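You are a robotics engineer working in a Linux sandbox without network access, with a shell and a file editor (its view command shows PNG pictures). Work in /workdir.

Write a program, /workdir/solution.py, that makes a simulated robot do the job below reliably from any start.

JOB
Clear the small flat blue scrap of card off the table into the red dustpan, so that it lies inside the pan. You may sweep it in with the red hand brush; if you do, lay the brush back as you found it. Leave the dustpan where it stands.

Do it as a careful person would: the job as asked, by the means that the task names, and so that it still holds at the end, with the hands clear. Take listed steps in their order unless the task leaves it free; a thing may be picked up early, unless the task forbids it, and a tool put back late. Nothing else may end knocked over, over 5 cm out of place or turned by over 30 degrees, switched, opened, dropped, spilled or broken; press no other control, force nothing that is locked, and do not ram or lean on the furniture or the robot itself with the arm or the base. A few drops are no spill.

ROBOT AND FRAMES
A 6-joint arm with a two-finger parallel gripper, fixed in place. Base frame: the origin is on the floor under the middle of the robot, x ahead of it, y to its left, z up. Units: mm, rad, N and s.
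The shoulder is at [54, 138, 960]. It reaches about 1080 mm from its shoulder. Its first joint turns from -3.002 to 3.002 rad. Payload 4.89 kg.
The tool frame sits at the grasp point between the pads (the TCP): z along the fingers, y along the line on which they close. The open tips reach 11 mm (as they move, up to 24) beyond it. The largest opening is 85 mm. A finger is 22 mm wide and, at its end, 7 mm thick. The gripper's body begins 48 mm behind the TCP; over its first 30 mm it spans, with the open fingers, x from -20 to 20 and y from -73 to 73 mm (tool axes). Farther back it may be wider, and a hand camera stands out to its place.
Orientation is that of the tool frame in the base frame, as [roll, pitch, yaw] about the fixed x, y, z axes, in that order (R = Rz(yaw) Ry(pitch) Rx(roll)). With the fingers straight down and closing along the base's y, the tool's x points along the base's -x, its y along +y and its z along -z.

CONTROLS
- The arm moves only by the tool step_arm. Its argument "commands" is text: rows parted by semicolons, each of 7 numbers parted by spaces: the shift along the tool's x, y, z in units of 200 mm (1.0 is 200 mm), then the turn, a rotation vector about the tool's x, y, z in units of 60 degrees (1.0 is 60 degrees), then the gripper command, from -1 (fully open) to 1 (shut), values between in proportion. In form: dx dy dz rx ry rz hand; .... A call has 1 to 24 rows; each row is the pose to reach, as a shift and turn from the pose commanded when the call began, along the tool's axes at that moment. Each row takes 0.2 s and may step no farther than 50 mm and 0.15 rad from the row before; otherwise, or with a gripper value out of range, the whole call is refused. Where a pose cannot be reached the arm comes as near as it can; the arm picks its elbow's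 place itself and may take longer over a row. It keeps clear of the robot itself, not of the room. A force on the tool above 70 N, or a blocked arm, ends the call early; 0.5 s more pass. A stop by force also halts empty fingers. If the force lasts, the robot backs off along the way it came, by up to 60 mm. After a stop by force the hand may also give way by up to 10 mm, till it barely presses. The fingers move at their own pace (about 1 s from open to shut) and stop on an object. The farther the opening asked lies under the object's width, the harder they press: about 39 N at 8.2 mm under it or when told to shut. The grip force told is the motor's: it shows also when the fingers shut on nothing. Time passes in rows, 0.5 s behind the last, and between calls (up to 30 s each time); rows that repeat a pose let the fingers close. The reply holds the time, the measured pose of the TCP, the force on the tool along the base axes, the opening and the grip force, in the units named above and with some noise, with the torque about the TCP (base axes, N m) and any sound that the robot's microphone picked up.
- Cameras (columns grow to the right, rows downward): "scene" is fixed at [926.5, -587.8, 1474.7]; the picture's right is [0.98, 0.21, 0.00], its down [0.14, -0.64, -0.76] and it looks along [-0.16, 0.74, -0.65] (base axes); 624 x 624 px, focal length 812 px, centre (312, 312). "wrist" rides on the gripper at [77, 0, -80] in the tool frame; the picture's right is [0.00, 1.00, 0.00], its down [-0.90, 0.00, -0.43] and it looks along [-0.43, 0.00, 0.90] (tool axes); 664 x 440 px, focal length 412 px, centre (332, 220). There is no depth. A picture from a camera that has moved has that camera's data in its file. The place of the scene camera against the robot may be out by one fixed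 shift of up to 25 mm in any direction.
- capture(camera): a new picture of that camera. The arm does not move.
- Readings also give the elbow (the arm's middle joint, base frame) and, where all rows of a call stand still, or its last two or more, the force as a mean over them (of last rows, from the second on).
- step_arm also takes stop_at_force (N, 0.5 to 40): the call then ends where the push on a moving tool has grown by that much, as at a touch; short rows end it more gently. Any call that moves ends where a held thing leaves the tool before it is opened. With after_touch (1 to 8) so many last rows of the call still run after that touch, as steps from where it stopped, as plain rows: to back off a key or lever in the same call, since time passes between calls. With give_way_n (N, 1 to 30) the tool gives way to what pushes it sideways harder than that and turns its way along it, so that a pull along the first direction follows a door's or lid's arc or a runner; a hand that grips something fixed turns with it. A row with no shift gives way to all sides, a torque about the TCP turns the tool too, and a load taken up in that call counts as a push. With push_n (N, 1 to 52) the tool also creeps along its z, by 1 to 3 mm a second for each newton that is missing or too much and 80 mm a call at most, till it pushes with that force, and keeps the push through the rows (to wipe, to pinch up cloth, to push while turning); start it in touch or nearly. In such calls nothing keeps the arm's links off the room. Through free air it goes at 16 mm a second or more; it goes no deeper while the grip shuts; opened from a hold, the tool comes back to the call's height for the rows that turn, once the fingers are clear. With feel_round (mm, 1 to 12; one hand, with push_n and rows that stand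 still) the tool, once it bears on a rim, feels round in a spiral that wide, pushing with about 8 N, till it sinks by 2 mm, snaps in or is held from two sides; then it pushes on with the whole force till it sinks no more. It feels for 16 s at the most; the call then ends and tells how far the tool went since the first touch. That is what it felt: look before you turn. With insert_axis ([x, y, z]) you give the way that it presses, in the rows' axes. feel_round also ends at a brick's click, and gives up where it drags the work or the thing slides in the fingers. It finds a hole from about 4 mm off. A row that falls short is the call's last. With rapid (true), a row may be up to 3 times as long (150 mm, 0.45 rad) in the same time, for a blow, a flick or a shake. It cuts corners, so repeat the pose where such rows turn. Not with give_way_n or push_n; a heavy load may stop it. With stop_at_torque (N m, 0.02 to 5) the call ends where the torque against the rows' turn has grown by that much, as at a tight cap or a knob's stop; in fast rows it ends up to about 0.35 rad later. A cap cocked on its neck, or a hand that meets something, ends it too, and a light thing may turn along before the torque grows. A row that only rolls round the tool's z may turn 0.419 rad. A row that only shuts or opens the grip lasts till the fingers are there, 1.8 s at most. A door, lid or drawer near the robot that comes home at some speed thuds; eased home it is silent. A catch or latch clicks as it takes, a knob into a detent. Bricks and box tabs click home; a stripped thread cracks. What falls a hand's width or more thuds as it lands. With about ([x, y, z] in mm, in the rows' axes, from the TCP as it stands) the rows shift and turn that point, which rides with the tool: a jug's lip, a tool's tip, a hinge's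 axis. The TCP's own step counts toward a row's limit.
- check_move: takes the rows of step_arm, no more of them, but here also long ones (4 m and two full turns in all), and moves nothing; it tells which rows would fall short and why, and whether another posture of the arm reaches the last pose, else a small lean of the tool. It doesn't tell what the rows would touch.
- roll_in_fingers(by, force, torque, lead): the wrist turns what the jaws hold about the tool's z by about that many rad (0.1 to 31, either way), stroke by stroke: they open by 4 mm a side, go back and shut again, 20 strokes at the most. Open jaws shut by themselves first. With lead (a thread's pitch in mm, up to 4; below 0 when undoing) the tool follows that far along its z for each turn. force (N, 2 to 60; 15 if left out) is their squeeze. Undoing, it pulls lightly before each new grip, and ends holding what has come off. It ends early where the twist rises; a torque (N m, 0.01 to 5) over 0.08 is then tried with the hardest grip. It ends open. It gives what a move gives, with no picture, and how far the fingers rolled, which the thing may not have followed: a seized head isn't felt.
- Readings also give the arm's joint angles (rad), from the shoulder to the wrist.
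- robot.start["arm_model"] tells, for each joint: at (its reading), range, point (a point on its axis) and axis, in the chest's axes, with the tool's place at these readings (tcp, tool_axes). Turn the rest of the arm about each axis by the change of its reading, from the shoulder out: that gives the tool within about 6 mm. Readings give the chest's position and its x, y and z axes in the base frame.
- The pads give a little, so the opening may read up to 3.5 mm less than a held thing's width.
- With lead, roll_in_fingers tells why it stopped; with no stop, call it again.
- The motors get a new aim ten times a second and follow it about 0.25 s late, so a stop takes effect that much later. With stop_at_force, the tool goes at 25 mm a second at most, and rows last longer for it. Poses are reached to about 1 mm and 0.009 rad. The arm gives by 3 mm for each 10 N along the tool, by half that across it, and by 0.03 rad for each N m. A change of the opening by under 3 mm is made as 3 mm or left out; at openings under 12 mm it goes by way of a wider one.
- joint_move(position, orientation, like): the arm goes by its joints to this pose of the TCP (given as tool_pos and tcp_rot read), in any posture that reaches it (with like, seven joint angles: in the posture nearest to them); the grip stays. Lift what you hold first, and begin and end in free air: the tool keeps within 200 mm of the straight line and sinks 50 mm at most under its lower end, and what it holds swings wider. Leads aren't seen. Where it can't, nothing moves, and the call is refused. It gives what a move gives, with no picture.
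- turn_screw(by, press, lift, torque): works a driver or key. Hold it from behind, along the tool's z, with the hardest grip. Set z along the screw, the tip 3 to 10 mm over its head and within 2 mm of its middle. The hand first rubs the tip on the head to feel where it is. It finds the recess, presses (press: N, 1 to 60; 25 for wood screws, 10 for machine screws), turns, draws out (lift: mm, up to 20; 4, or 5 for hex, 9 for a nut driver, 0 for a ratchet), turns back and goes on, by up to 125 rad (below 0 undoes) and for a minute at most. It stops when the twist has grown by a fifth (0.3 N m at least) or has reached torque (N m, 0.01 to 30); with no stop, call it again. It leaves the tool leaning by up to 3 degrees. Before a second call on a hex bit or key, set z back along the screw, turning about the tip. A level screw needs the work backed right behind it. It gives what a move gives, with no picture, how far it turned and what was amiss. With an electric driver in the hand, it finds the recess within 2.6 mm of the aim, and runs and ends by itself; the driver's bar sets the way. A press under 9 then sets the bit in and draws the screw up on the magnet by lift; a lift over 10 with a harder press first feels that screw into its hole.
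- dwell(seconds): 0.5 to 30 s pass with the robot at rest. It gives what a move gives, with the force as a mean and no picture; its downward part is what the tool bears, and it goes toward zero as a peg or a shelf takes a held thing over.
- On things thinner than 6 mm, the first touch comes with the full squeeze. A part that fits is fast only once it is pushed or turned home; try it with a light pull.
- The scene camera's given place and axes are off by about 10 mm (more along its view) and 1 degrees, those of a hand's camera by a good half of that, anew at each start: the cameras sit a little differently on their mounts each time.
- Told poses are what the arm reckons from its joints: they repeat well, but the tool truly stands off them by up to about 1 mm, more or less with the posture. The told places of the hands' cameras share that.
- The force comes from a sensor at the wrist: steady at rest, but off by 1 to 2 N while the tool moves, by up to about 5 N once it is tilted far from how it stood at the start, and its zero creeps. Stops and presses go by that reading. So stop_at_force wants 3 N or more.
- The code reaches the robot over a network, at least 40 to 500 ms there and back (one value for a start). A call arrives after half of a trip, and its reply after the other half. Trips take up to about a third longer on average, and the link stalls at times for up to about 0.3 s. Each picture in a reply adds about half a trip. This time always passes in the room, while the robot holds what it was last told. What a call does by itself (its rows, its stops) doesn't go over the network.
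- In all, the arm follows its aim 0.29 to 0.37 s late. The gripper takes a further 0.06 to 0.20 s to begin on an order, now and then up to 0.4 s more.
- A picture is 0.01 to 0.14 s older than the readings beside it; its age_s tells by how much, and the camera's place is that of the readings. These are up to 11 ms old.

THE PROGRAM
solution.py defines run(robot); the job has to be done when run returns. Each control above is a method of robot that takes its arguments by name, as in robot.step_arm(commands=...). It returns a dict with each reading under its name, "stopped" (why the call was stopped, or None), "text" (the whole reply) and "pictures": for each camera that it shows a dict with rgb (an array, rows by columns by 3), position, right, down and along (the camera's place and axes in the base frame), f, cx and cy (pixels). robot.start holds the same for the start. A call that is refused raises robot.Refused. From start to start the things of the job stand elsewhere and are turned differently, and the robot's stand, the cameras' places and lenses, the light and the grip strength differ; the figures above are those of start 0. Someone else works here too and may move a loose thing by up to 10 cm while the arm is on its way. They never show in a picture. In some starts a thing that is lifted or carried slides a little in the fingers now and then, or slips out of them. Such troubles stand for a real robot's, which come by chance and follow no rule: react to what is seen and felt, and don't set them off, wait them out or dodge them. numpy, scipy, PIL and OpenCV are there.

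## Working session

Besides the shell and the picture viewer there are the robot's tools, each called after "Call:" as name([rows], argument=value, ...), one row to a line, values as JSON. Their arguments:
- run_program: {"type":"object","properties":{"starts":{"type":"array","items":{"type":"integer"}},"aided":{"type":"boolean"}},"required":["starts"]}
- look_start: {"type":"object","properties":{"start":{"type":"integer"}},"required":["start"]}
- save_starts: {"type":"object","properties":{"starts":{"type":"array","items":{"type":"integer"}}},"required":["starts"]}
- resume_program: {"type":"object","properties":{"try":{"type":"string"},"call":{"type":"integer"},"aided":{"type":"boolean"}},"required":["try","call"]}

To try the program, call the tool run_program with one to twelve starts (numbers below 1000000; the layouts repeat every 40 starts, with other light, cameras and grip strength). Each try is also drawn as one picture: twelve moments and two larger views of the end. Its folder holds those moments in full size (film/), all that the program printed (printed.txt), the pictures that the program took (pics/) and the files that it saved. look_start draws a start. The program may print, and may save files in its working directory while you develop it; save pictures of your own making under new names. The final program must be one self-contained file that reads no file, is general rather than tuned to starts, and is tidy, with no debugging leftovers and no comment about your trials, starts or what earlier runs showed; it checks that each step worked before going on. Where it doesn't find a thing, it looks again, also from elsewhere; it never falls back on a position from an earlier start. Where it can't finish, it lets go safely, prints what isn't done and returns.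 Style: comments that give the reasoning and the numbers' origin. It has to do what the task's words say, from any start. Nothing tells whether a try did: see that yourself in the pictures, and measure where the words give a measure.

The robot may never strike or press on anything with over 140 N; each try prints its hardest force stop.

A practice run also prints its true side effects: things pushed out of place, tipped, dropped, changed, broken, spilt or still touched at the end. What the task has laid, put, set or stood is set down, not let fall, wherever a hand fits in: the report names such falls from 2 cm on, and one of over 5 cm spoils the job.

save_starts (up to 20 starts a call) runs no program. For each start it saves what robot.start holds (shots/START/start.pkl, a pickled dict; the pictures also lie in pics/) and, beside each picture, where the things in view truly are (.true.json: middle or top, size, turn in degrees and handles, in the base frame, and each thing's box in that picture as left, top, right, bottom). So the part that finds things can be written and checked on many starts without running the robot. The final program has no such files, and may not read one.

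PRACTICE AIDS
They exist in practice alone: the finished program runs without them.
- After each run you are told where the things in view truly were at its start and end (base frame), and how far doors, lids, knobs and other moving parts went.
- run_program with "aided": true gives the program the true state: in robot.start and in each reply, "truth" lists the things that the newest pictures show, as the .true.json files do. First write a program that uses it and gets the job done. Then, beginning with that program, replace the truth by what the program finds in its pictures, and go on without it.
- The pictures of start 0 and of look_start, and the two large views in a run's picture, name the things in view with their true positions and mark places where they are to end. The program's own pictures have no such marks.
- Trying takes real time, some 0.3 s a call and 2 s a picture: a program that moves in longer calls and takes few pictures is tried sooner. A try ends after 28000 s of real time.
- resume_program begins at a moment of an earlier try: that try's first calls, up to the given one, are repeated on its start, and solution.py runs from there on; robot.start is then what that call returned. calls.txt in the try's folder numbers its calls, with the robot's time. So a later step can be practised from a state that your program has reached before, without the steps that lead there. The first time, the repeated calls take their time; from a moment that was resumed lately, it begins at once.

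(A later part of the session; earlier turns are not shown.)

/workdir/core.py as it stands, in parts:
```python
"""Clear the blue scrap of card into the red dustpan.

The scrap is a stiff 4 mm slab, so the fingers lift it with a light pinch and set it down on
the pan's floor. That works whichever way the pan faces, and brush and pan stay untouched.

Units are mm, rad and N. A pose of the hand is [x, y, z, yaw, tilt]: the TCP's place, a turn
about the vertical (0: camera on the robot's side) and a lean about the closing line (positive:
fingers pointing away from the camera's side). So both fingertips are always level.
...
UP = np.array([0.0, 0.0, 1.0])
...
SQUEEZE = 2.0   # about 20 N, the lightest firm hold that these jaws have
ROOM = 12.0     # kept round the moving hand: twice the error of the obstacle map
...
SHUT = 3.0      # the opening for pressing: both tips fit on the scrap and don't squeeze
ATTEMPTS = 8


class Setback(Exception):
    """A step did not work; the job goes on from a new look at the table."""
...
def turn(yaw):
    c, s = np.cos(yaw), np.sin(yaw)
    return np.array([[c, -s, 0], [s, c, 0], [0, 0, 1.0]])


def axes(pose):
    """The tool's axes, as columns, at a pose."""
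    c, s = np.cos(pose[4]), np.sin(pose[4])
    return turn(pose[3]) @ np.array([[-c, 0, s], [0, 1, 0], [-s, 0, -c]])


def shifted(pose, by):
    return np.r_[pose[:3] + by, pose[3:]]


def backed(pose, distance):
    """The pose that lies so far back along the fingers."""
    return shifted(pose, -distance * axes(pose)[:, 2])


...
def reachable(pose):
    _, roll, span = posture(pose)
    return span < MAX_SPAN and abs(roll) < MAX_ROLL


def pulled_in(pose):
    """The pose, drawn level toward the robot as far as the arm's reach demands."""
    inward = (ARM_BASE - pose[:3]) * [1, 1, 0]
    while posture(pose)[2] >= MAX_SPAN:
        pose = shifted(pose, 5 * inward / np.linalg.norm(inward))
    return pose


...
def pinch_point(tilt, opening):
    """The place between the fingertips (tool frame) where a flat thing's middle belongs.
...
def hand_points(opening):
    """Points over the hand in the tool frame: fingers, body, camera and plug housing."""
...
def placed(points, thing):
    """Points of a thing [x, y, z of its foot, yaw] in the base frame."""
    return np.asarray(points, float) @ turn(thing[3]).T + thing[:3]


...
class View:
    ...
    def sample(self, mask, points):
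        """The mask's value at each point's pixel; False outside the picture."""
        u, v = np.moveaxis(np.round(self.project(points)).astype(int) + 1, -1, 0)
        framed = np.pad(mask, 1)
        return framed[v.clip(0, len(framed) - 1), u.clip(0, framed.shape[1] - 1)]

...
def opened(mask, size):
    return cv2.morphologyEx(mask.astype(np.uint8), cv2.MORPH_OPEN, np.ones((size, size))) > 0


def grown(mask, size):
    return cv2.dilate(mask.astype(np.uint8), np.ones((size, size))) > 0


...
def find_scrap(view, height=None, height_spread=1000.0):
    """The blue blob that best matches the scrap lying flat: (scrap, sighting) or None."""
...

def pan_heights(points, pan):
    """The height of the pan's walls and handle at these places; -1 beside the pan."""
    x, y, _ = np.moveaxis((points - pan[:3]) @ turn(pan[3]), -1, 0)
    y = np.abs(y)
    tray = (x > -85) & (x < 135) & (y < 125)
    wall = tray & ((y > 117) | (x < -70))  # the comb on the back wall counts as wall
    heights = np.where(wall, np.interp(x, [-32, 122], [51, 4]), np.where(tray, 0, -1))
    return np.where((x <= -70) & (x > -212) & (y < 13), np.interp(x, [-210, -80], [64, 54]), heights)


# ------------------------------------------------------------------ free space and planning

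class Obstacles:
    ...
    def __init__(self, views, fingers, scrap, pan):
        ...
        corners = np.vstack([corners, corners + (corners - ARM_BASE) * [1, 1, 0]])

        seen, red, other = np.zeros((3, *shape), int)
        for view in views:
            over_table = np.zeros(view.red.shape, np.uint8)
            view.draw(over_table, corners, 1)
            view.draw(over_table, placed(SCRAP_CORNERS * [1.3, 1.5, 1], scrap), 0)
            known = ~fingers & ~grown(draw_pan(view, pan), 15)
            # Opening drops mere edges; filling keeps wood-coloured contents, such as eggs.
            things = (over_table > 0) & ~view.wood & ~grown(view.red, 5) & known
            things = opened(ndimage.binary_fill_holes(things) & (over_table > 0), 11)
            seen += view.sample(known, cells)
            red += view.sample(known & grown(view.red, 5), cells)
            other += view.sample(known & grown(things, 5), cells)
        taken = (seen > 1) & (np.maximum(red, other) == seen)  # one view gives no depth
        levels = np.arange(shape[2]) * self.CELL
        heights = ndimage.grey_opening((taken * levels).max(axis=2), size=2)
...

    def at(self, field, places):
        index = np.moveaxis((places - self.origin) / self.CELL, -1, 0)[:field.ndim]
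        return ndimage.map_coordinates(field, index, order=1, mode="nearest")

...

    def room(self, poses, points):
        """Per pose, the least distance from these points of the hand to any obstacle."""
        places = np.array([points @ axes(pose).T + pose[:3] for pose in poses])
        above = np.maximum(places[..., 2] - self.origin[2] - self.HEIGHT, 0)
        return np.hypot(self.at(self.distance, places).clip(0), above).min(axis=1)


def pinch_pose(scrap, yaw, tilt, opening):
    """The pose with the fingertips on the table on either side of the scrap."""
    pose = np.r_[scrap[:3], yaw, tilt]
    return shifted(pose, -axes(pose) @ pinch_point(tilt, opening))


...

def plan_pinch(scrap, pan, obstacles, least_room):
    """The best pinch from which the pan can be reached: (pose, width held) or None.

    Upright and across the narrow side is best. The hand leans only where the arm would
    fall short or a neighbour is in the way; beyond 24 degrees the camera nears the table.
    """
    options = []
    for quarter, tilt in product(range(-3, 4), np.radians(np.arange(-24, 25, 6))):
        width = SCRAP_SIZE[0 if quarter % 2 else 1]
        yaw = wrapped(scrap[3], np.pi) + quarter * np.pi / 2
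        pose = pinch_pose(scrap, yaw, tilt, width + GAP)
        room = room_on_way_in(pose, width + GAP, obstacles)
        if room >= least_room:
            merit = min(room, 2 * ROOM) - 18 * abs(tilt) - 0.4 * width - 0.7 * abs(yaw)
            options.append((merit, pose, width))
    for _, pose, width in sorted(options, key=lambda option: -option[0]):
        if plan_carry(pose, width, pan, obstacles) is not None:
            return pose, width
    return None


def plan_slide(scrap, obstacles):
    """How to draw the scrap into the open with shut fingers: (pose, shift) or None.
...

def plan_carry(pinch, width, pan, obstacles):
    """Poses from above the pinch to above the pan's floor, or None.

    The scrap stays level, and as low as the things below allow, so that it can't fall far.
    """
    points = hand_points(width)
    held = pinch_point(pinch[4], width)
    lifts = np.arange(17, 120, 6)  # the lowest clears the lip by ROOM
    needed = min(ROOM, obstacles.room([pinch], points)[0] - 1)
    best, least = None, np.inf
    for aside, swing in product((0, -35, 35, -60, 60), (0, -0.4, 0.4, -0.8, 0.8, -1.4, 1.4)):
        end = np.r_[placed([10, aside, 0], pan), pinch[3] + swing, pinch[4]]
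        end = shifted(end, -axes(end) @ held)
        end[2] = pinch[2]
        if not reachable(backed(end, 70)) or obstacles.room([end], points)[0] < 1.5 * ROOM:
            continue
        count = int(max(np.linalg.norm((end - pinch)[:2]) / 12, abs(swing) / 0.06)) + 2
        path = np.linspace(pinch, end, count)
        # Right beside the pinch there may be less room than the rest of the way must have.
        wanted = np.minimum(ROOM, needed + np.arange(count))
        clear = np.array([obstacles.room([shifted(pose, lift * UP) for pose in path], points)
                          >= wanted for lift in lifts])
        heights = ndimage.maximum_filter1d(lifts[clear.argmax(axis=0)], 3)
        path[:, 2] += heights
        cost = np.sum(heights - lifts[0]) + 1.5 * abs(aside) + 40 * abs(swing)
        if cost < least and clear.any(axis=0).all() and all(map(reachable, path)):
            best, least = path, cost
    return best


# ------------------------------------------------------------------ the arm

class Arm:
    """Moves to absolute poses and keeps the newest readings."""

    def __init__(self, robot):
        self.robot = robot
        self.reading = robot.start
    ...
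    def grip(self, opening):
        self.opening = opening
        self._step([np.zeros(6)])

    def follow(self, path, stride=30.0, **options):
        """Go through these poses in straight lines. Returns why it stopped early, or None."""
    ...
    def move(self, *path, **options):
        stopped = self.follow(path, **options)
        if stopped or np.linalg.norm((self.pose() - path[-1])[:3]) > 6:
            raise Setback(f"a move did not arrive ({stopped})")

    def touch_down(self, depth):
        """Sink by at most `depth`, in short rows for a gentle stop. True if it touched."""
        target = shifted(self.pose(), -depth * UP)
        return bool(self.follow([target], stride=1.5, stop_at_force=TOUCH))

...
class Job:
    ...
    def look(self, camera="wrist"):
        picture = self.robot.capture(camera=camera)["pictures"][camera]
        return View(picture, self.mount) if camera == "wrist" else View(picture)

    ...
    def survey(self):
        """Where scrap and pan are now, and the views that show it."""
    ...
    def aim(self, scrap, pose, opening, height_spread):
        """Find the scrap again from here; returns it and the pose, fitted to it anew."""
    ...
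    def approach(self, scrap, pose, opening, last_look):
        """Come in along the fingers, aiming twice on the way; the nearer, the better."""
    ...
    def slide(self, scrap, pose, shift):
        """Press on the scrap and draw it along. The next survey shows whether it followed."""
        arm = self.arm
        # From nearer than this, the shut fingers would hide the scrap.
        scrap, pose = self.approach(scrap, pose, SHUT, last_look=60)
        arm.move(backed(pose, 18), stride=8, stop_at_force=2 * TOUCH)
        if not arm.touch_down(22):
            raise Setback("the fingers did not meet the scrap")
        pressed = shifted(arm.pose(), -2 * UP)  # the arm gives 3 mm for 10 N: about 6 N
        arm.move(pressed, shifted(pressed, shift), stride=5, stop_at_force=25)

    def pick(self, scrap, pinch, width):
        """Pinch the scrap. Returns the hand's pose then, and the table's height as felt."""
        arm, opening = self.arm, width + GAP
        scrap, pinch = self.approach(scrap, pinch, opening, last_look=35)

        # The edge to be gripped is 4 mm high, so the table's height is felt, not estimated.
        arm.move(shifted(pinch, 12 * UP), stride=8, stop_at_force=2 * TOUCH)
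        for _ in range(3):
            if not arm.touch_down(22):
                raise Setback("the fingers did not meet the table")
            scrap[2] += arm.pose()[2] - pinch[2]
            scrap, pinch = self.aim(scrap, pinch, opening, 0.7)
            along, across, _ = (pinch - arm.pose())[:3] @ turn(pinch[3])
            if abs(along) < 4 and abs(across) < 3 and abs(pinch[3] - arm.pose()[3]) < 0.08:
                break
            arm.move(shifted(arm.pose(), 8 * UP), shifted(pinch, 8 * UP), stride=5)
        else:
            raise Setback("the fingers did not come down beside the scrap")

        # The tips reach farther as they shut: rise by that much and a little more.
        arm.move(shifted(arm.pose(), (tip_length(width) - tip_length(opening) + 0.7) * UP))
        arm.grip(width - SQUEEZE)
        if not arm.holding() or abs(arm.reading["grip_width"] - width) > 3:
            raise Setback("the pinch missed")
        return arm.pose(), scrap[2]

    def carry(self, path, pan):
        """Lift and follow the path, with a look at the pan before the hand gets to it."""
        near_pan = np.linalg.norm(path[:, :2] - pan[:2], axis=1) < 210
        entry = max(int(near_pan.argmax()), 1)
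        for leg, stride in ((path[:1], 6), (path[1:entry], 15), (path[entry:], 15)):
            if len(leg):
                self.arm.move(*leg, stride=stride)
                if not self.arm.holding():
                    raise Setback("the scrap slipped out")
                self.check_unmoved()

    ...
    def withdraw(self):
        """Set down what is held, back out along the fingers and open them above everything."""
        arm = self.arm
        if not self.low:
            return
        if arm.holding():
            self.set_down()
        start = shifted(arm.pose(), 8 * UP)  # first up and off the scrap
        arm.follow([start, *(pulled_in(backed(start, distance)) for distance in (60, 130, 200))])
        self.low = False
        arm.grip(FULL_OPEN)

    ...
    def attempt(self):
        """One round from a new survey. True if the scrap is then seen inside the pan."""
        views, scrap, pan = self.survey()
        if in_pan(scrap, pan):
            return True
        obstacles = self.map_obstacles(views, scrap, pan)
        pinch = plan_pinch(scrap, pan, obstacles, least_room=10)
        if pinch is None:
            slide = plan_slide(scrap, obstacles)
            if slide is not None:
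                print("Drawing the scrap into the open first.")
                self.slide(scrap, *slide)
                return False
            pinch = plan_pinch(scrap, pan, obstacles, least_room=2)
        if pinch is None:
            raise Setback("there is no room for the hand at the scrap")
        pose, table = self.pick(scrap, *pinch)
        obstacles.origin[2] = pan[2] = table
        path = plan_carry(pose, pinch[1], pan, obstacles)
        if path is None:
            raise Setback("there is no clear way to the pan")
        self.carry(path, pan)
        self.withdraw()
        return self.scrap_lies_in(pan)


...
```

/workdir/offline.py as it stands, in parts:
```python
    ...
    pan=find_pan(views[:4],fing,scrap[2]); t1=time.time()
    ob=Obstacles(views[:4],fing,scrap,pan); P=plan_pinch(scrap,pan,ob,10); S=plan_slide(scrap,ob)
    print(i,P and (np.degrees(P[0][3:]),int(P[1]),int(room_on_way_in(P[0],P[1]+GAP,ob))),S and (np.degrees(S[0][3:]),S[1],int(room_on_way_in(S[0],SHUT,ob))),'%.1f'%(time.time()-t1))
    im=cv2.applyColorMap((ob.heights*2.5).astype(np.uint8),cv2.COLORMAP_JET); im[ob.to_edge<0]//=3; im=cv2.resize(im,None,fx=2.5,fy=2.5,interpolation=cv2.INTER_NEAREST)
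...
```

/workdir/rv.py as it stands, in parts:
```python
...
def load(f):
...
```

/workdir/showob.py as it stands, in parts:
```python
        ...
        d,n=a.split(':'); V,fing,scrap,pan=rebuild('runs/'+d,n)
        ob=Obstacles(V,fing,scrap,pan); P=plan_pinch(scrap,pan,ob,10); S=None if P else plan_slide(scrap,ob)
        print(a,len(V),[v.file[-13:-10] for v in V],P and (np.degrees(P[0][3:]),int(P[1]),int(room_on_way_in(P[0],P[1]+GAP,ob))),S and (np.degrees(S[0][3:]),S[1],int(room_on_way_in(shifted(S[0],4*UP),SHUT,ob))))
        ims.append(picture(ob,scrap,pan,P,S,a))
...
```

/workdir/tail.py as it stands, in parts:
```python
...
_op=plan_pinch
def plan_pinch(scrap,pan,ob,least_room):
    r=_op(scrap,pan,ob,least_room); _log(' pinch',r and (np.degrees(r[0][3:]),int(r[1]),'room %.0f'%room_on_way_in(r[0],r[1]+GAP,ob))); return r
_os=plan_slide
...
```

Call:
run_program(starts=[60,51,42,9])

```text
start 60: the program ran to its end; ended at 95 s after 65 calls; force stops 0; side effects: none; picture: runs/009_start60/film.png
truly, at the start (base frame, mm): mosquito mat middle [798.0, 134.0, 862.0], turned 112.0 degrees; dustpan top [900.0, -70.0, 865.0], turned 90.0 degrees
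truly, at the end (base frame, mm): mosquito mat middle [805.0, 113.0, 862.0], turned 130.0 degrees; dustpan top [900.0, -70.0, 865.0], turned 90.0 degrees; dustpan middle [900.0, -108.0, 892.0], turned 90.0 degrees; hand brush middle [920.0, 460.0, 899.0], turned -90.0 degrees; egg middle [1120.0, 140.0, 885.0], turned 1.0 degrees; egg middle [1120.0, 186.0, 885.0], turned -1.0 degrees; egg tray middle [1120.0, 140.0, 871.0], turned -90.0 degrees
truly, parts that move: nutcracker lever turns from -100 (shut) to 6 (open) degrees: -100 at the start, -100 to -100 on the way, -100 at the end
24 lost at 3.7 a move did not arrive (stopped in row 14: the held thing lef ['347.5,259.9,6321']
0 held for 23 s 18.3 ['348.5,293.0,9050', '348.4,292.9,9039', '348.5,292.9,9032', '348.4,292.9,9015', '348.5,292.9,9036', '348.3,292.8,9009']

start 51: the program crashed; ended at 19 s after 16 calls; force stops 0; side effects: none; picture: runs/009_start51/film.png
truly, at the start (base frame, mm): mosquito mat middle [790.0, 100.0, 862.0], turned 82.0 degrees; dustpan top [893.0, -139.0, 865.0], turned 87.0 degrees; dustpan middle [891.0, -177.0, 892.0], turned 87.0 degrees
truly, at the end (base frame, mm): mosquito mat middle [828.0, 152.0, 862.0], turned 83.0 degrees; dustpan top [893.0, -139.0, 865.0], turned 87.0 degrees; dustpan middle [891.0, -177.0, 892.0], turned 87.0 degrees; slice of bread middle [1133.0, -64.0, 873.0]; blue mug middle [1103.0, 286.0, 906.0], turned -130.0 degrees; bread basket middle [1135.0, -120.0, 897.0], turned -90.0 degrees; slice of bread middle [1132.0, -177.0, 873.0]
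Traceback (most recent call last):
  File "solution.py", line 898, in run
    pose,table=job.pick(scrap,pose,width)
               ~~~~~~~~^^^^^^^^^^^^^^^^^^
  File "solution.py", line 861, in new
    r=old(self,*a,**k); fn(self,a,r); return r
  File "solution.py", line 748, in pick
    scrap, pinch = self.approach(scrap, pinch, opening, last_look=35)
                   ~~~~~~~~~~~~~^^^^^^^^^^^^^^^^^^^^^^^^^^^^^^^^^^^^^
  File "solution.py", line 732, in approach
    return self.aim(scrap, pose, opening, 4)
           ~~~~~~~~^^^^^^^^^^^^^^^^^^^^^^^^^
  File "solution.py", line 861, in new
    r=old(self,*a,**k); fn(self,a,r); return r
  File "solution.py", line 715, in aim
    raise Setback("the scrap is not in front of the fingers")
<run_path>.Setback: the scrap is not in front of the fingers

During handling of the above exception, another exception occurred:

Traceback (most recent call last):
  File "solution.py", line 906, in run
    print(tilt,'lost at %.1f'%(arm.reading['time_s']-t0),str(e)[:60],out)
                                                     ^^
UnboundLocalError: cannot access local variable 't0' where it is not associated with a value

start 42: the program crashed; ended at 21 s after 19 calls; force stops 0; side effects: none; picture: runs/009_start42/film.png
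truly, at the start (base frame, mm): mosquito mat middle [750.0, 155.0, 862.0], turned -158.0 degrees; dustpan top [850.0, -120.0, 865.0], turned 90.0 degrees
truly, at the end (base frame, mm): mosquito mat middle [779.0, 82.0, 862.0], turned -152.0 degrees; dustpan top [850.0, -120.0, 865.0], turned 90.0 degrees; hand brush middle [870.0, 410.0, 899.0], turned -90.0 degrees; dustpan middle [850.0, -158.0, 892.0], turned 90.0 degrees; egg middle [1070.0, 136.0, 885.0], turned -1.0 degrees; blue mug middle [1053.0, 236.0, 906.0], turned -130.0 degrees; egg middle [1070.0, 90.0, 885.0], turned 1.0 degrees; egg tray middle [1070.0, 90.0, 871.0], turned -90.0 degrees; egg middle [1070.0, 44.0, 885.0], turned 1.0 degrees; slice of bread middle [1083.0, -114.0, 873.0]
truly, parts that move: nutcracker lever turns from -100 (shut) to 6 (open) degrees: -100 at the start, -100 to -100 on the way, -100 at the end
Traceback (most recent call last):
  File "solution.py", line 898, in run
    pose,table=job.pick(scrap,pose,width)
               ~~~~~~~~^^^^^^^^^^^^^^^^^^
  File "solution.py", line 861, in new
    r=old(self,*a,**k); fn(self,a,r); return r
  File "solution.py", line 756, in pick
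    scrap, pinch = self.aim(scrap, pinch, opening, 0.7)
                   ~~~~~~~~^^^^^^^^^^^^^^^^^^^^^^^^^^^^
  File "solution.py", line 861, in new
    r=old(self,*a,**k); fn(self,a,r); return r
  File "solution.py", line 715, in aim
    raise Setback("the scrap is not in front of the fingers")
<run_path>.Setback: the scrap is not in front of the fingers

During handling of the above exception, another exception occurred:

Traceback (most recent call last):
  File "solution.py", line 906, in run
    print(tilt,'lost at %.1f'%(arm.reading['time_s']-t0),str(e)[:60],out)
                                                     ^^
UnboundLocalError: cannot access local variable 't0' where it is not associated with a value

start 9: the program ran to its end; ended at 86 s after 57 calls; force stops 0; side effects: none; picture: runs/009_start9/film.png
truly, at the start (base frame, mm): mosquito mat middle [833.0, 174.0, 862.0], turned 31.0 degrees; dustpan top [900.0, -20.0, 865.0], turned 90.0 degrees
truly, at the end (base frame, mm): mosquito mat middle [917.0, 150.0, 862.0], turned 32.0 degrees; dustpan top [900.0, -20.0, 865.0], turned 90.0 degrees; dustpan middle [900.0, -58.0, 892.0], turned 90.0 degrees; egg middle [1120.0, 190.0, 885.0], turned 1.0 degrees; egg middle [1120.0, 144.0, 885.0], turned 1.0 degrees; hand brush middle [920.0, 510.0, 899.0], turned -90.0 degrees; egg middle [1120.0, 236.0, 885.0], turned -1.0 degrees; egg tray middle [1120.0, 190.0, 871.0], turned -90.0 degrees; blue mug middle [1103.0, 336.0, 906.0], turned -130.0 degrees; slice of bread middle [1133.0, -14.0, 873.0]
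truly, parts that move: nutcracker lever turns from -100 (shut) to 6 (open) degrees: -100 at the start, -100 to -100 on the way, -100 at the end
24 held for 23 s 19.8 ['309.5,261.6,5578', '309.3,260.5,5554', '309.5,262.8,5614', '309.3,259.0,5500', '309.5,263.6,5648', '309.3,258.8,5471']
0 lost at 51.9 the scrap is not in front of the fingers ['309.5,261.6,5578', '309.3,260.5,5554', '309.5,262.8,5614', '309.3,259.0,5500', '309.5,263.6,5648', '309.3,258.8,5471']
```

```bash
cd /workdir && cat > probe4.py <<'E'


# PROBE: how far the scrap follows a press
def run(robot):
    job=Job(robot); arm=job.arm
    views,scrap,pan=job.survey(); home=np.array([850,190,0.])
    for tilt,d,stride,depth in [(0,1,5,2),(0,1,20,2),(12,1,5,2),(12,1,20,2),(12,0,5,2),(12,0,20,2),(24,1,5,2),(24,1,20,2),(12,1,5,0),(12,1,5,4),(24,0,20,2),(-24,1,20,2)]:
        for _ in range(2):
            try:
                pose=pinch_pose(scrap,0,np.radians(tilt),SHUT)
                shift=np.zeros(3); shift[d]=60*np.sign(home[d]-scrap[d])
                if not job.low: scrap,pose=job.approach(scrap,pose,SHUT,60)
                else:
                    arm.move(backed(pose,60)); scrap,pose=job.aim(scrap,pose,SHUT,4)
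                arm.move(backed(pose,18),stride=8); arm.touch_down(22); f0=arm.reading['force'][2]
                p=shifted(arm.pose(),-depth*UP); arm.move(p); f1=arm.reading['force'][2]
                arm.follow([shifted(p,shift)],stride=stride); f2=arm.reading['force']
                arm.move(shifted(arm.pose(),8*UP),backed(shifted(arm.pose(),8*UP),80))
                m=find_scrap(job.look(),scrap[2],2)
                if m is None: raise Setback('lost')
                print(tilt,'xy'[d],stride,depth,'yaw %.0f'%np.degrees(scrap[3]),shift[d],np.round((m[0]-scrap)[:2]),'F',f0,f1,f2)
                scrap=m[0]; break
            except Setback as e:
                print(tilt,d,stride,e); job.withdraw(); views,scrap,pan=job.survey()
    job.withdraw()
E
cat core.py probe4.py > solution.py
```

```text
(no output)
```

Call:
run_program(starts=[9,60])

```text
start 9: the program ran to its end; ended at 478 s after 326 calls; force stops 0; side effects: none; picture: runs/010_start9/film.png
truly, at the start (base frame, mm): mosquito mat middle [833.0, 174.0, 862.0], turned 31.0 degrees; dustpan top [900.0, -20.0, 865.0], turned 90.0 degrees
truly, at the end (base frame, mm): mosquito mat middle [863.0, 190.0, 862.0], turned 33.0 degrees; dustpan top [900.0, -20.0, 865.0], turned 90.0 degrees; dustpan middle [900.0, -58.0, 892.0], turned 90.0 degrees; egg middle [1120.0, 144.0, 885.0], turned 1.0 degrees; egg middle [1120.0, 190.0, 885.0], turned 1.0 degrees; egg middle [1120.0, 236.0, 885.0], turned -1.0 degrees; egg tray middle [1120.0, 190.0, 871.0], turned -90.0 degrees; blue mug middle [1103.0, 336.0, 906.0], turned -130.0 degrees; hand brush middle [920.0, 510.0, 899.0], turned -90.0 degrees; bread basket middle [1135.0, -70.0, 897.0], turned -90.0 degrees
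truly, parts that move: nutcracker lever turns from -100 (shut) to 6 (open) degrees: -100 at the start, -100 to -100 on the way, -100 at the end
0 1 5 a move did not arrive (stopped in row 4: the held thing left the tool; the commanded pose is now the measured one)
0 1 5 a move did not arrive (stopped in row 4: the held thing left the tool; the commanded pose is now the measured one)
0 y 20 2 yaw -149 60.0 [ 2. 46.] F 1.3 2.6 [-0.6, -4.2, 9.3]
12 1 5 a move did not arrive (stopped in row 4: the held thing left the tool; the commanded pose is now the measured one)
12 1 5 a move did not arrive (stopped in row 4: the held thing left the tool; the commanded pose is now the measured one)
12 y 20 2 yaw -146 -60.0 [  3. -27.] F 1.4 4.3 [-0.7, -0.2, 1.9]
12 0 5 a move did not arrive (stopped in row 4: the held thing left the tool; the commanded pose is now the measured one)
12 0 5 a move did not arrive (stopped in row 3: the held thing left the tool; the commanded pose is now the measured one)
12 x 20 2 yaw -145 -60.0 [-18.   1.] F 1.5 6.5 [0.4, -0.1, 1.0]
24 1 5 a move did not arrive (stopped in row 4: the held thing left the tool; the commanded pose is now the measured one)
24 y 5 2 yaw -139 60.0 [-0. 55.] F 0.5 3.9 [0.1, -3.8, 6.3]
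24 y 20 2 yaw -140 -60.0 [  5. -13.] F 1.0 4.2 [0.2, -1.4, 0.9]
12 y 5 0 yaw -140 60.0 [-0.  5.] F 0.9 0.5 [0.3, -0.6, 0.2]
12 1 5 a move did not arrive (stopped in row 4: the held thing left the tool; the commanded pose is now the measured one)
12 1 5 a move did not arrive (stopped in row 4: the held thing left the tool; the commanded pose is now the measured one)
24 0 20 a move did not arrive (stopped in row 4: the held thing left the tool; the commanded pose is now the measured one)
24 x 20 2 yaw -140 -60.0 [-23.  -7.] F 1.2 5.9 [0.9, -1.2, 0.9]
-24 1 20 a move did not arrive (None)
-24 1 20 a move did not arrive (None)

start 60: the program ran to its end; ended at 427 s after 307 calls; force stops 0; side effects: none; picture: runs/010_start60/film.png
truly, at the start (base frame, mm): mosquito mat middle [798.0, 134.0, 862.0], turned 112.0 degrees; dustpan top [900.0, -70.0, 865.0], turned 90.0 degrees
truly, at the end (base frame, mm): mosquito mat middle [879.0, 210.0, 862.0], turned 111.0 degrees; dustpan top [900.0, -70.0, 865.0], turned 90.0 degrees; hand brush middle [920.0, 460.0, 899.0], turned -90.0 degrees; egg middle [1120.0, 186.0, 885.0], turned -1.0 degrees; egg middle [1120.0, 140.0, 885.0], turned 1.0 degrees; blue mug middle [1103.0, 286.0, 906.0], turned -130.0 degrees; dustpan middle [900.0, -108.0, 892.0], turned 90.0 degrees; egg middle [1120.0, 94.0, 885.0], turned 1.0 degrees; egg tray middle [1120.0, 140.0, 871.0], turned -90.0 degrees
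truly, parts that move: nutcracker lever turns from -100 (shut) to 6 (open) degrees: -100 at the start, -100 to -100 on the way, -100 at the end
0 1 5 a move did not arrive (stopped in row 4: the held thing left the tool; the commanded pose is now the measured one)
0 1 5 a move did not arrive (stopped in row 4: the held thing left the tool; the commanded pose is now the measured one)
0 y 20 2 yaw 111 -60.0 [  0. -29.] F 0.7 5.6 [0.3, -0.6, 2.2]
12 y 5 2 yaw 114 -60.0 [  1. -52.] F 2.0 5.5 [0.1, 0.1, 3.2]
12 y 20 2 yaw 115 60.0 [ 2. 30.] F 1.6 5.3 [-0.7, -2.0, 3.2]
12 0 5 a move did not arrive (stopped in row 4: the held thing left the tool; the commanded pose is now the measured one)
12 x 5 2 yaw 112 -60.0 [-15.   1.] F 4.2 4.5 [0.6, -0.2, 1.3]
12 0 20 a move did not arrive (stopped in row 4: the held thing left the tool; the commanded pose is now the measured one)
12 x 20 2 yaw 111 -60.0 [-5.  1.] F 1.8 4.8 [0.6, 0.5, 1.2]
24 1 5 a move did not arrive (stopped in row 4: the held thing left the tool; the commanded pose is now the measured one)
24 y 5 2 yaw 114 -60.0 [ -0. -57.] F 2.7 5.9 [-0.7, 3.1, 8.3]
24 y 20 2 yaw 115 60.0 [ 4. 30.] F 3.5 6.1 [-1.1, -0.5, 3.1]
12 1 5 a move did not arrive (stopped in row 1: the held thing left the tool; the commanded pose is now the measured one)
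12 1 5 a move did not arrive (stopped in row 1: the held thing left the tool; the commanded pose is now the measured one)
12 1 5 a move did not arrive (stopped in row 4: the held thing left the tool; the commanded pose is now the measured one)
12 1 5 a move did not arrive (stopped in row 4: the held thing left the tool; the commanded pose is now the measured one)
24 x 20 2 yaw 110 -60.0 [-3. -0.] F 3.0 5.8 [2.2, 0.0, 4.3]
-24 1 20 a move did not arrive (None)
-24 1 20 a move did not arrive (None)
```

```bash
cd /workdir && cp core.py core_v2.py && python - <<'E'
s=open('core.py').read()
def rep(a,b):
    global s
    assert s.count(a)==1,(s.count(a),a)
    s=s.replace(a,b)
def between(a,b,new):
    global s
    i=s.index(a); j=s.index(b,i); s=s[:i]+new+s[j:]

between('"""Clear the blue','Units are mm','''"""Clear the blue scrap of card into the red dustpan.

The scrap is a stiff 4 mm slab, so the fingers lift it with a light pinch and set it down on
the pan's floor. That works whichever way the pan faces, and brush and pan stay untouched.
If it lies too far out or too near a neighbour, the fingertips first draw it into the open.

''')
rep("ATTEMPTS = 8\n","PRESS = 4.0     # the arm gives 3 mm for 10 N: 13 N, and a 1 mm waver doesn't lose the scrap\nATTEMPTS = 12\n")

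between("def pan_heights(","# ------------------------------------------------------------------ free space",'''def pan_profile(points, pan):
    """The underside and the top of the pan's walls and handle over these places.

    The top is 0 on its floor and lip, and -1 beside the pan.
    """
    x, y, _ = np.moveaxis((points - pan[:3]) @ turn(pan[3]), -1, 0)
    y = np.abs(y)
    tray = (x > -85) & (x < 135) & (y < 125)
    wall = tray & ((y > 117) | (x < -70))  # the comb on the back wall counts as wall
    handle = (x < -70) & (x > -212) & (y < 13)
    top = np.select([handle, wall, tray], [np.interp(x, [-210, -80], [64, 54]),
                                           np.interp(x, [-32, 122], [51, 4]), 0], -1)
    return np.where(handle & ~tray, np.interp(x, [-210, -80], [42, 31]), 0), top


''')
between("            # Opening drops mere edges; filling","    def at(self, field",'''            # Opening drops mere edges; filling keeps glints and wood-coloured contents.
            reddish = ndimage.binary_fill_holes(grown(view.red, 5))
            things = (over_table > 0) & ~view.wood & ~reddish & known
            things = opened(ndimage.binary_fill_holes(things) & (over_table > 0), 11)
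            seen += view.sample(known, cells)
            red += view.sample(known & reddish, cells)
            other += view.sample(known & grown(things, 5), cells)
        taken = (seen > 1) & (np.maximum(red, other) == seen)  # one view gives no depth
        levels = np.arange(shape[2]) * self.CELL
        # What hangs in mid-air, higher than the brush's back begins, is a chance overlap.
        pieces, _ = ndimage.label(taken, np.ones((3, 3, 3)))
        taken &= np.isin(pieces, pieces[..., levels < 70])
        heights = ndimage.grey_opening((taken * levels).max(axis=2), size=2)
        heights[heights < 20] = 0  # shadows and fringes of bristles
        under, top = pan_profile(ground, pan)
        self.heights = np.where(top >= 0, top, heights)

        def distance_to(mask):
            return (ndimage.distance_transform_edt(~mask) - 0.5) * self.CELL

        self.distance = distance_to((levels >= under[..., None])
                                    & (levels < self.heights[..., None]))
        self.to_edge = distance_to((table == 0) & (top < 0))
        self.to_things = distance_to((self.heights > 0) | (top >= 0))

''')
between("    def room(self, poses","def pinch_pose(",'''    def room(self, poses, points, lifts=0.0):
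        """Per lift and pose, the least distance from these points of the hand to any obstacle."""
        places = np.array([points @ axes(pose).T + pose[:3] for pose in poses])
        places = places + np.multiply.outer(lifts, UP)[..., None, None, :]
        above = np.maximum(places[..., 2] - self.origin[2] - self.HEIGHT, 0)
        return np.hypot(self.at(self.distance, places).clip(0), above).min(axis=-1)


''')
between("def plan_pinch(","    options = []",'''def plan_pinch(scrap, pan, obstacles, most_tilt, least_room):
    """The best pinch from which the pan can be reached: (pose, width held) or None.

    Upright and across the narrow side is best: leaning fingers hold the thin edge by
    a corner only, on which it can swivel and work loose.
    """
''')
rep("    for quarter, tilt in product(range(-3, 4), np.radians(np.arange(-24, 25, 6))):\n",
    "    tilts = np.radians(np.arange(-most_tilt, most_tilt + 1, 6))\n    for quarter, tilt in product(range(-3, 4), tilts):\n")
between("def plan_carry(","# ------------------------------------------------------------------ the arm",'''def plan_carry(pinch, width, pan, obstacles):
    """Poses from above the pinch to above the pan's floor, or None.

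    In case the scrap slips, it stays level, as low as the things below allow, and away from
    the table's edge. The way is straight, or first lines up with the pan to pass its handle.
    """
    points = hand_points(width)
    held = pinch_point(pinch[4], width)
    lifts = np.arange(17.0, 120, 6)  # the lowest clears the lip by ROOM
    needed = min(ROOM, obstacles.room([pinch], points)[0] - 1)
    lengthwise = np.r_[turn(pan[3])[:, 0], 0, 0]
    best, least = None, np.inf
    for aside, swing, haste in product((0, -35, 35, -65, 65), (0, -0.5, 0.5, -1, 1, -1.5, 1.5),
                                       (1, 3)):
        end = np.r_[placed([10, aside, 0], pan), pinch[3] + swing, pinch[4]]
        end = shifted(end, -axes(end) @ held)
        end[2] = pinch[2]
        if not reachable(backed(end, 70)) or obstacles.room([end], points)[0] < 1.5 * ROOM:
            continue
        ahead = (end - pinch) @ lengthwise * lengthwise
        rest = end - pinch - ahead
        length = np.linalg.norm(ahead + haste * rest * [1, 1, 0, 100, 0])  # 100 mm to the camera
        shares = np.linspace(0, 1, int(length / 12) + 2)[:, None]
        path = pinch + shares * ahead + np.minimum(haste * shares, 1) * rest
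        run = np.linalg.norm(np.diff(path[:, :2], axis=0, prepend=[pinch[:2]]), axis=1)
        # Right beside the pinch there may be less room than the rest of the way must have.
        clear = obstacles.room(path, points, lifts) >= np.minimum(ROOM, needed + run.cumsum() / 12)
        heights = ndimage.maximum_filter1d(lifts[clear.argmax(axis=0)], 3)
        path[:, 2] += heights
        brink = np.maximum(1 - obstacles.at(obstacles.to_edge, path) / 60, 0)
        cost = run @ (heights * (1 + 2 * brink)) + 15 * abs(aside) + 400 * abs(swing)
        if cost < least and clear.any(axis=0).all() and all(map(reachable, path)):
            best, least = path, cost
    return best


''')
rep('''        pressed = shifted(arm.pose(), -2 * UP)  # the arm gives 3 mm for 10 N: about 6 N
        arm.move(pressed, shifted(pressed, shift), stride=5, stop_at_force=25)
''','''        # The tips grip the card little better than the table does: it follows only slowly.
        pressed = shifted(arm.pose(), -PRESS * UP)
        arm.follow([pressed, shifted(pressed, shift)], stride=4, stop_at_force=30)
''')
rep('''        arm.grip(width - SQUEEZE)
''','''        arm.grip(width - SQUEEZE)
        if arm.reading["grasp_force"] < 10:
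            arm.grip(width - SQUEEZE - 3)  # the jaws' least step
''')
rep("axis=1) < 210\n","axis=1) < 250  # short of its handle\n")
rep('''        arm.follow([start, *(pulled_in(backed(start, distance)) for distance in (60, 130, 200))])
''','''        way = [start, *(pulled_in(backed(start, distance)) for distance in (60, 130, 200))]
        if arm.follow(way):  # lifting off a pressed scrap ends the call, as if it had dropped
            arm.move(*(pose for pose in way if pose[2] > arm.pose()[2] - 1))
''')
between("        pinch = plan_pinch(scrap, pan, obstacles, least_room=10)","        if pinch is None:\n            raise Setback(\"there is no room",'''        pinch = plan_pinch(scrap, pan, obstacles, most_tilt=0, least_room=10)
        # Pressed and drawn on the pan's lip, the scrap would take the pan along.
        if pinch is None and pan_profile(scrap[:3], pan)[1] != 0:
            slide = plan_slide(scrap, obstacles)
            if slide is not None:
                print("Drawing the scrap into the open first.")
                self.slide(scrap, *slide)
                return False
        if pinch is None:  # beyond 24 degrees the camera would near the table
            pinch = plan_pinch(scrap, pan, obstacles, most_tilt=24, least_room=2)
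''')
open('core.py','w').write(s)
t=open('tail.py').read()
t=t.replace("def plan_pinch(scrap,pan,ob,least_room):\n    r=_op(scrap,pan,ob,least_room)","def plan_pinch(scrap,pan,ob,**k):\n    r=_op(scrap,pan,ob,**k)")
open('tail.py','w').write(t)
for f in ('offline.py','showob.py'):
    t=open(f).read().replace("plan_pinch(scrap,pan,ob,10)","plan_pinch(scrap,pan,ob,0,10)").replace("S=plan_slide(scrap,ob)\n","S=None if P else plan_slide(scrap,ob)\n"); open(f,'w').write(t)
E
python offline.py; cp /tmp/a.png /tmp/b.png; time python showob.py 008_start58:2 008_start58:4 008_start58:6 008_start58:8 008_start58:10 008_start66:1; python -c "
import cv2,numpy as np
cv2.imwrite('/tmp/a.png',np.vstack([cv2.imread('/tmp/b.png'),cv2.imread('/tmp/a.png')]))"
```

```text
1 None (array([15., 24.]), array([-26., -97.,   0.]), 12) 0.6Traceback (most recent call last):
  File "/workdir/offline.py", line 13, in <module>
    ob=Obstacles(views[:4],fing,scrap,pan); P=plan_pinch(scrap,pan,ob,0,10); S=None if P else plan_slide(scrap,ob)
                                              ~~~~~~~~~~^^^^^^^^^^^^^^^^^^^
  File "/workdir/core.py", line 474, in plan_pinch
    if plan_carry(pose, width, pan, obstacles) is not None:
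       ~~~~~~~~~~^^^^^^^^^^^^^^^^^^^^^^^^^^^^^
  File "/workdir/core.py", line 549, in plan_carry
    brink = np.maximum(1 - obstacles.at(obstacles.to_edge, path) / 60, 0)
                           ~~~~~~~~~~~~^^^^^^^^^^^^^^^^^^^^^^^^^
  File "/workdir/core.py", line 429, in at
    index = np.moveaxis((places - self.origin) / self.CELL, -1, 0)[:field.ndim]
                         ~~~~~~~^~~~~~~~~~~~~
ValueError: operands could not be broadcast together with shapes (24,5) (3,) 
Traceback (most recent call last):
  File "/workdir/showob.py", line 29, in <module>
    ob=Obstacles(V,fing,scrap,pan); P=plan_pinch(scrap,pan,ob,0,10); S=None if P else plan_slide(scrap,ob)
                                      ~~~~~~~~~~^^^^^^^^^^^^^^^^^^^
  File "/workdir/core.py", line 474, in plan_pinch
    if plan_carry(pose, width, pan, obstacles) is not None:
       ~~~~~~~~~~^^^^^^^^^^^^^^^^^^^^^^^^^^^^^
  File "/workdir/core.py", line 549, in plan_carry
    brink = np.maximum(1 - obstacles.at(obstacles.to_edge, path) / 60, 0)
                           ~~~~~~~~~~~~^^^^^^^^^^^^^^^^^^^^^^^^^
  File "/workdir/core.py", line 429, in at
    index = np.moveaxis((places - self.origin) / self.CELL, -1, 0)[:field.ndim]
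                         ~~~~~~~^~~~~~~~~~~~~
ValueError: operands could not be broadcast together with shapes (24,5) (3,) 

real	0m0.957s
user	0m0.958s
sys	0m0.123s
```

View /tmp/a.png

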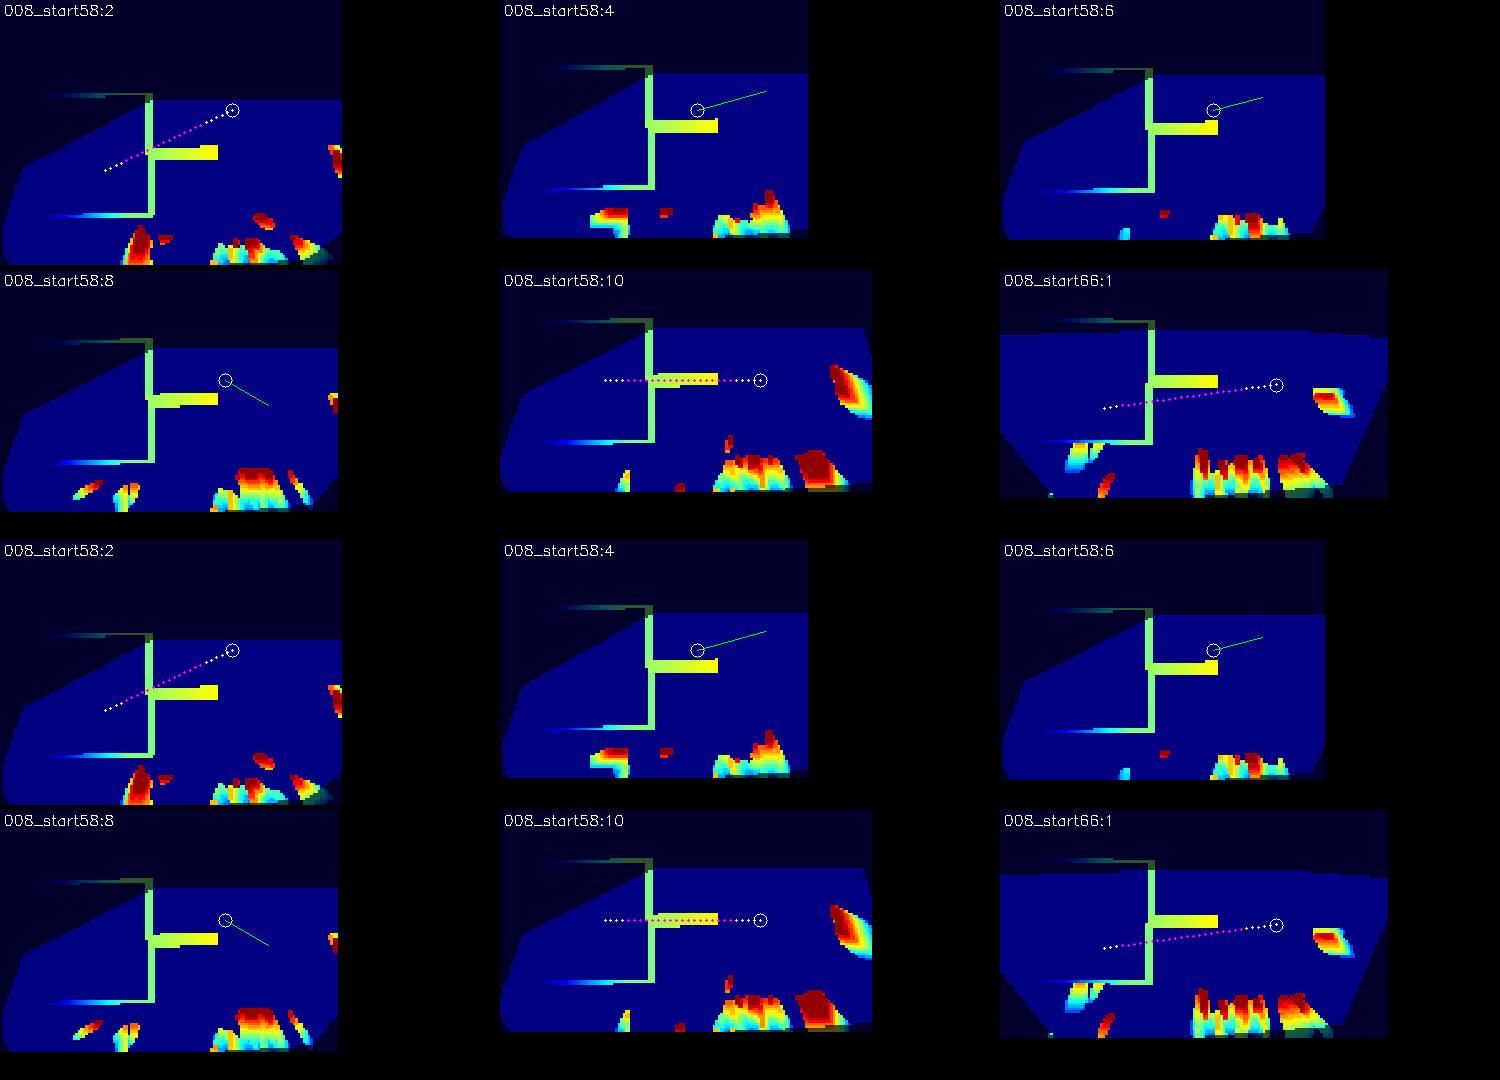

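```bash
cd /workdir && sed -i 's/obstacles.at(obstacles.to_edge, path) \/ 60/obstacles.at(obstacles.to_edge, path[:, :3]) \/ 60/' core.py && python offline.py && cp /tmp/a.png /tmp/b.png && python showob.py 008_start58:2 008_start58:4 008_start58:6 008_start58:8 008_start58:10 008_start66:1 && python -c "
import cv2,numpy as np
cv2.imwrite('/tmp/a.png',cv2.resize(np.vstack([cv2.imread('/tmp/b.png'),cv2.imread('/tmp/a.png')]),None,fx=.8,fy=.8,interpolation=cv2.INTER_AREA))"
```

```text
1 None (array([15., 24.]), array([-26., -97.,   0.]), 12) 0.6
4 (array([156.,   0.]), 22, 28) None 0.6
5 None (array([-75., -24.]), array([-49., -49.,   0.]), 23) 0.5
7 None (array([165., -36.]), array([  -0., -140.,    0.]), 17) 0.6
8 None (array([ 0., 24.]), array([ -36., -135.,    0.]), 8) 0.5
9 (array([28.,  0.]), 22, 67) None 0.9
11 (array([81.,  0.]), 22, 83) None 1.0
13 None (array([-120.,  -30.]), array([-71., -71.,   0.]), 28) 0.4
14 (array([47.,  0.]), 22, 12) None 1.2
18 (array([-4.,  0.]), 35, 20) None 0.8
22 None (array([ 0., 12.]), array([-49.,  49.,   0.]), 50) 0.3
27 None (array([-120.,  -36.]), array([-135.,  -36.,    0.]), 27) 0.4
008_start58:2 5 ['003', '005', '008', '011', '013'] (array([-4.,  0.]), 35, 20) None
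008_start58:4 5 ['027', '030', '032', '035', '037'] None (array([-165.,  -36.]), array([-36., 135.,   0.]), 13)
008_start58:6 5 ['057', '059', '062', '065', '067'] None (array([150., -36.]), array([-26.,  97.,   0.]), 15)
008_start58:8 5 ['085', '087', '090', '092', '095'] None (array([-30.,  24.]), array([50., 87.,  0.]), 23)
008_start58:10 5 ['113', '115', '117', '120', '122'] (array([87.,  0.]), 22, 28) None
008_start66:1 4 ['003', '005', '008', '011'] None (array([30., 12.]), array([-68., -18.,   0.]), 29)
```

View /tmp/a.png

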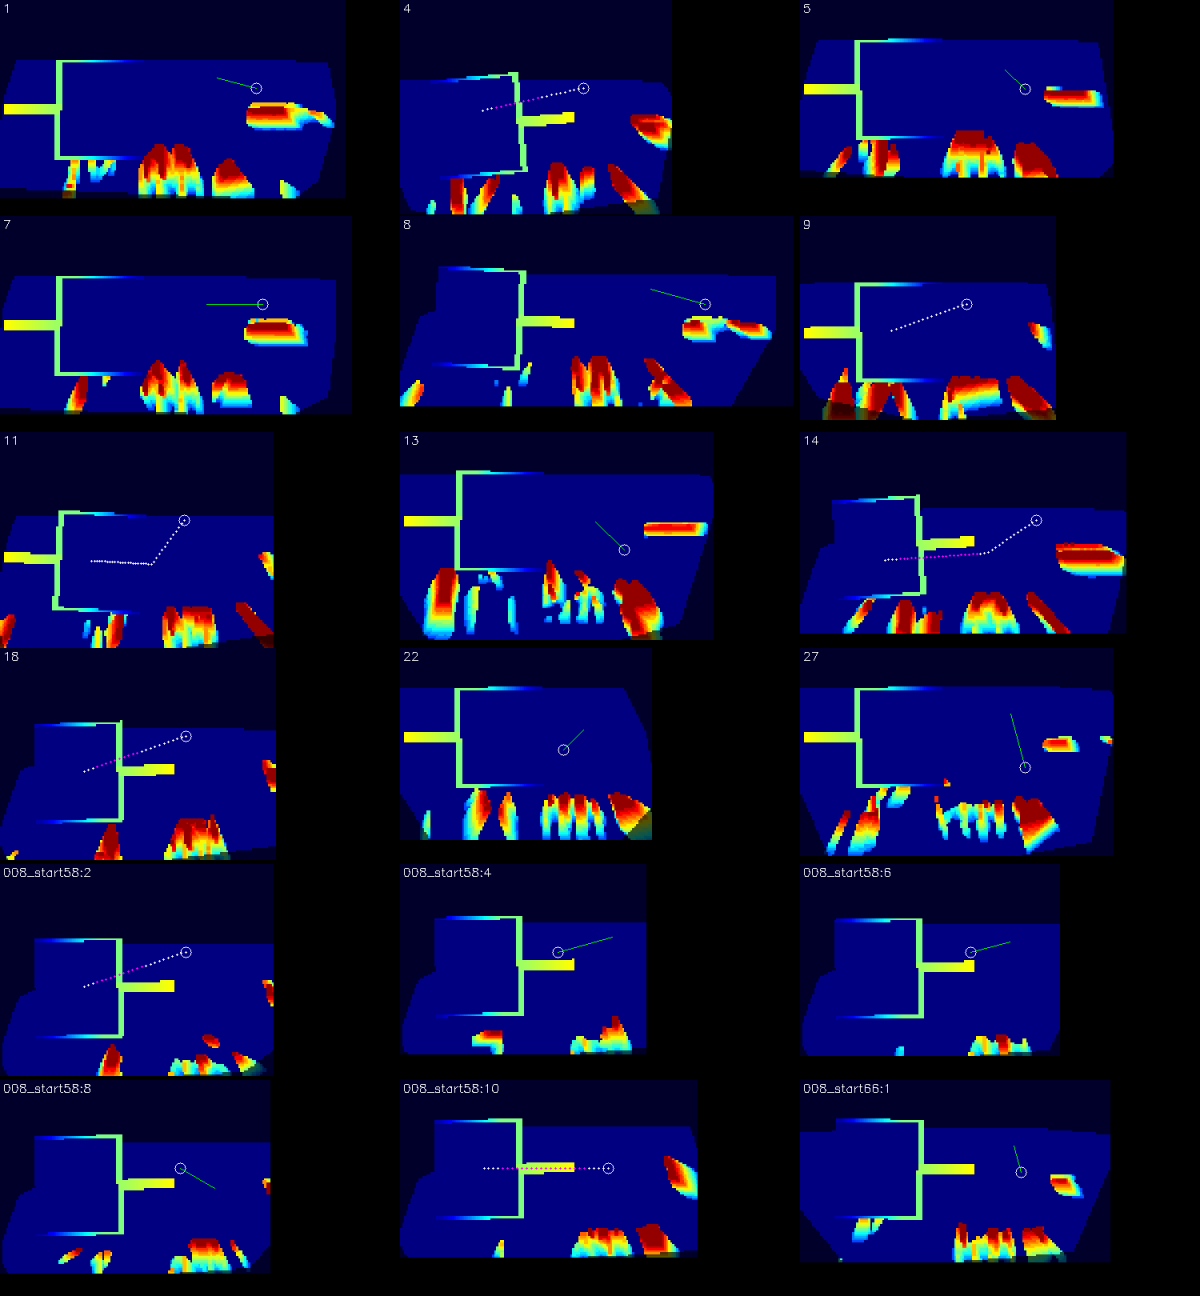

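```bash
cd /workdir && cat core.py tail.py > solution.py && cat > summ.py <<'E'
import sys,glob,re
for d in sorted(glob.glob(f'runs/{sys.argv[1]}_start*')):
    out=[]
    for l in open(d+'/log.txt'):
        l=re.sub(r'np.float64|array','',l.strip()); n=re.findall(r'-?\d+\.?\d*',l)
        if l.startswith('t '): out.append('| S(%.0f,%.0f,%.0f)'%tuple(map(float,n[1:4])))
        elif l.startswith('pinch ('): out.append('pinch y%.0f t%.0f w%.0f r%.0f'%tuple(map(float,n)))
        elif l.startswith('slide ('): n=list(map(float,n)); out.append('slide y%.0f t%.0f d(%.0f,%.0f) r%.0f'%(*n[:4],n[5]))
        elif l.startswith('slide None'): out.append('NOSLIDE')
        elif l.startswith('slid '): out.append('Fz%s'%n[-1])
        elif l.startswith('picked'): out.append('grip %s/%sN'%(n[6],n[7]))
        elif l.startswith('carry'): out.append('lift%s'%n[-1])
        elif l.startswith('set'): out.append('set')
        elif 'left the to' in l: out.append('SLIP')
    print(d[14:],' '.join(out))
E
```

```text
(no output)
```

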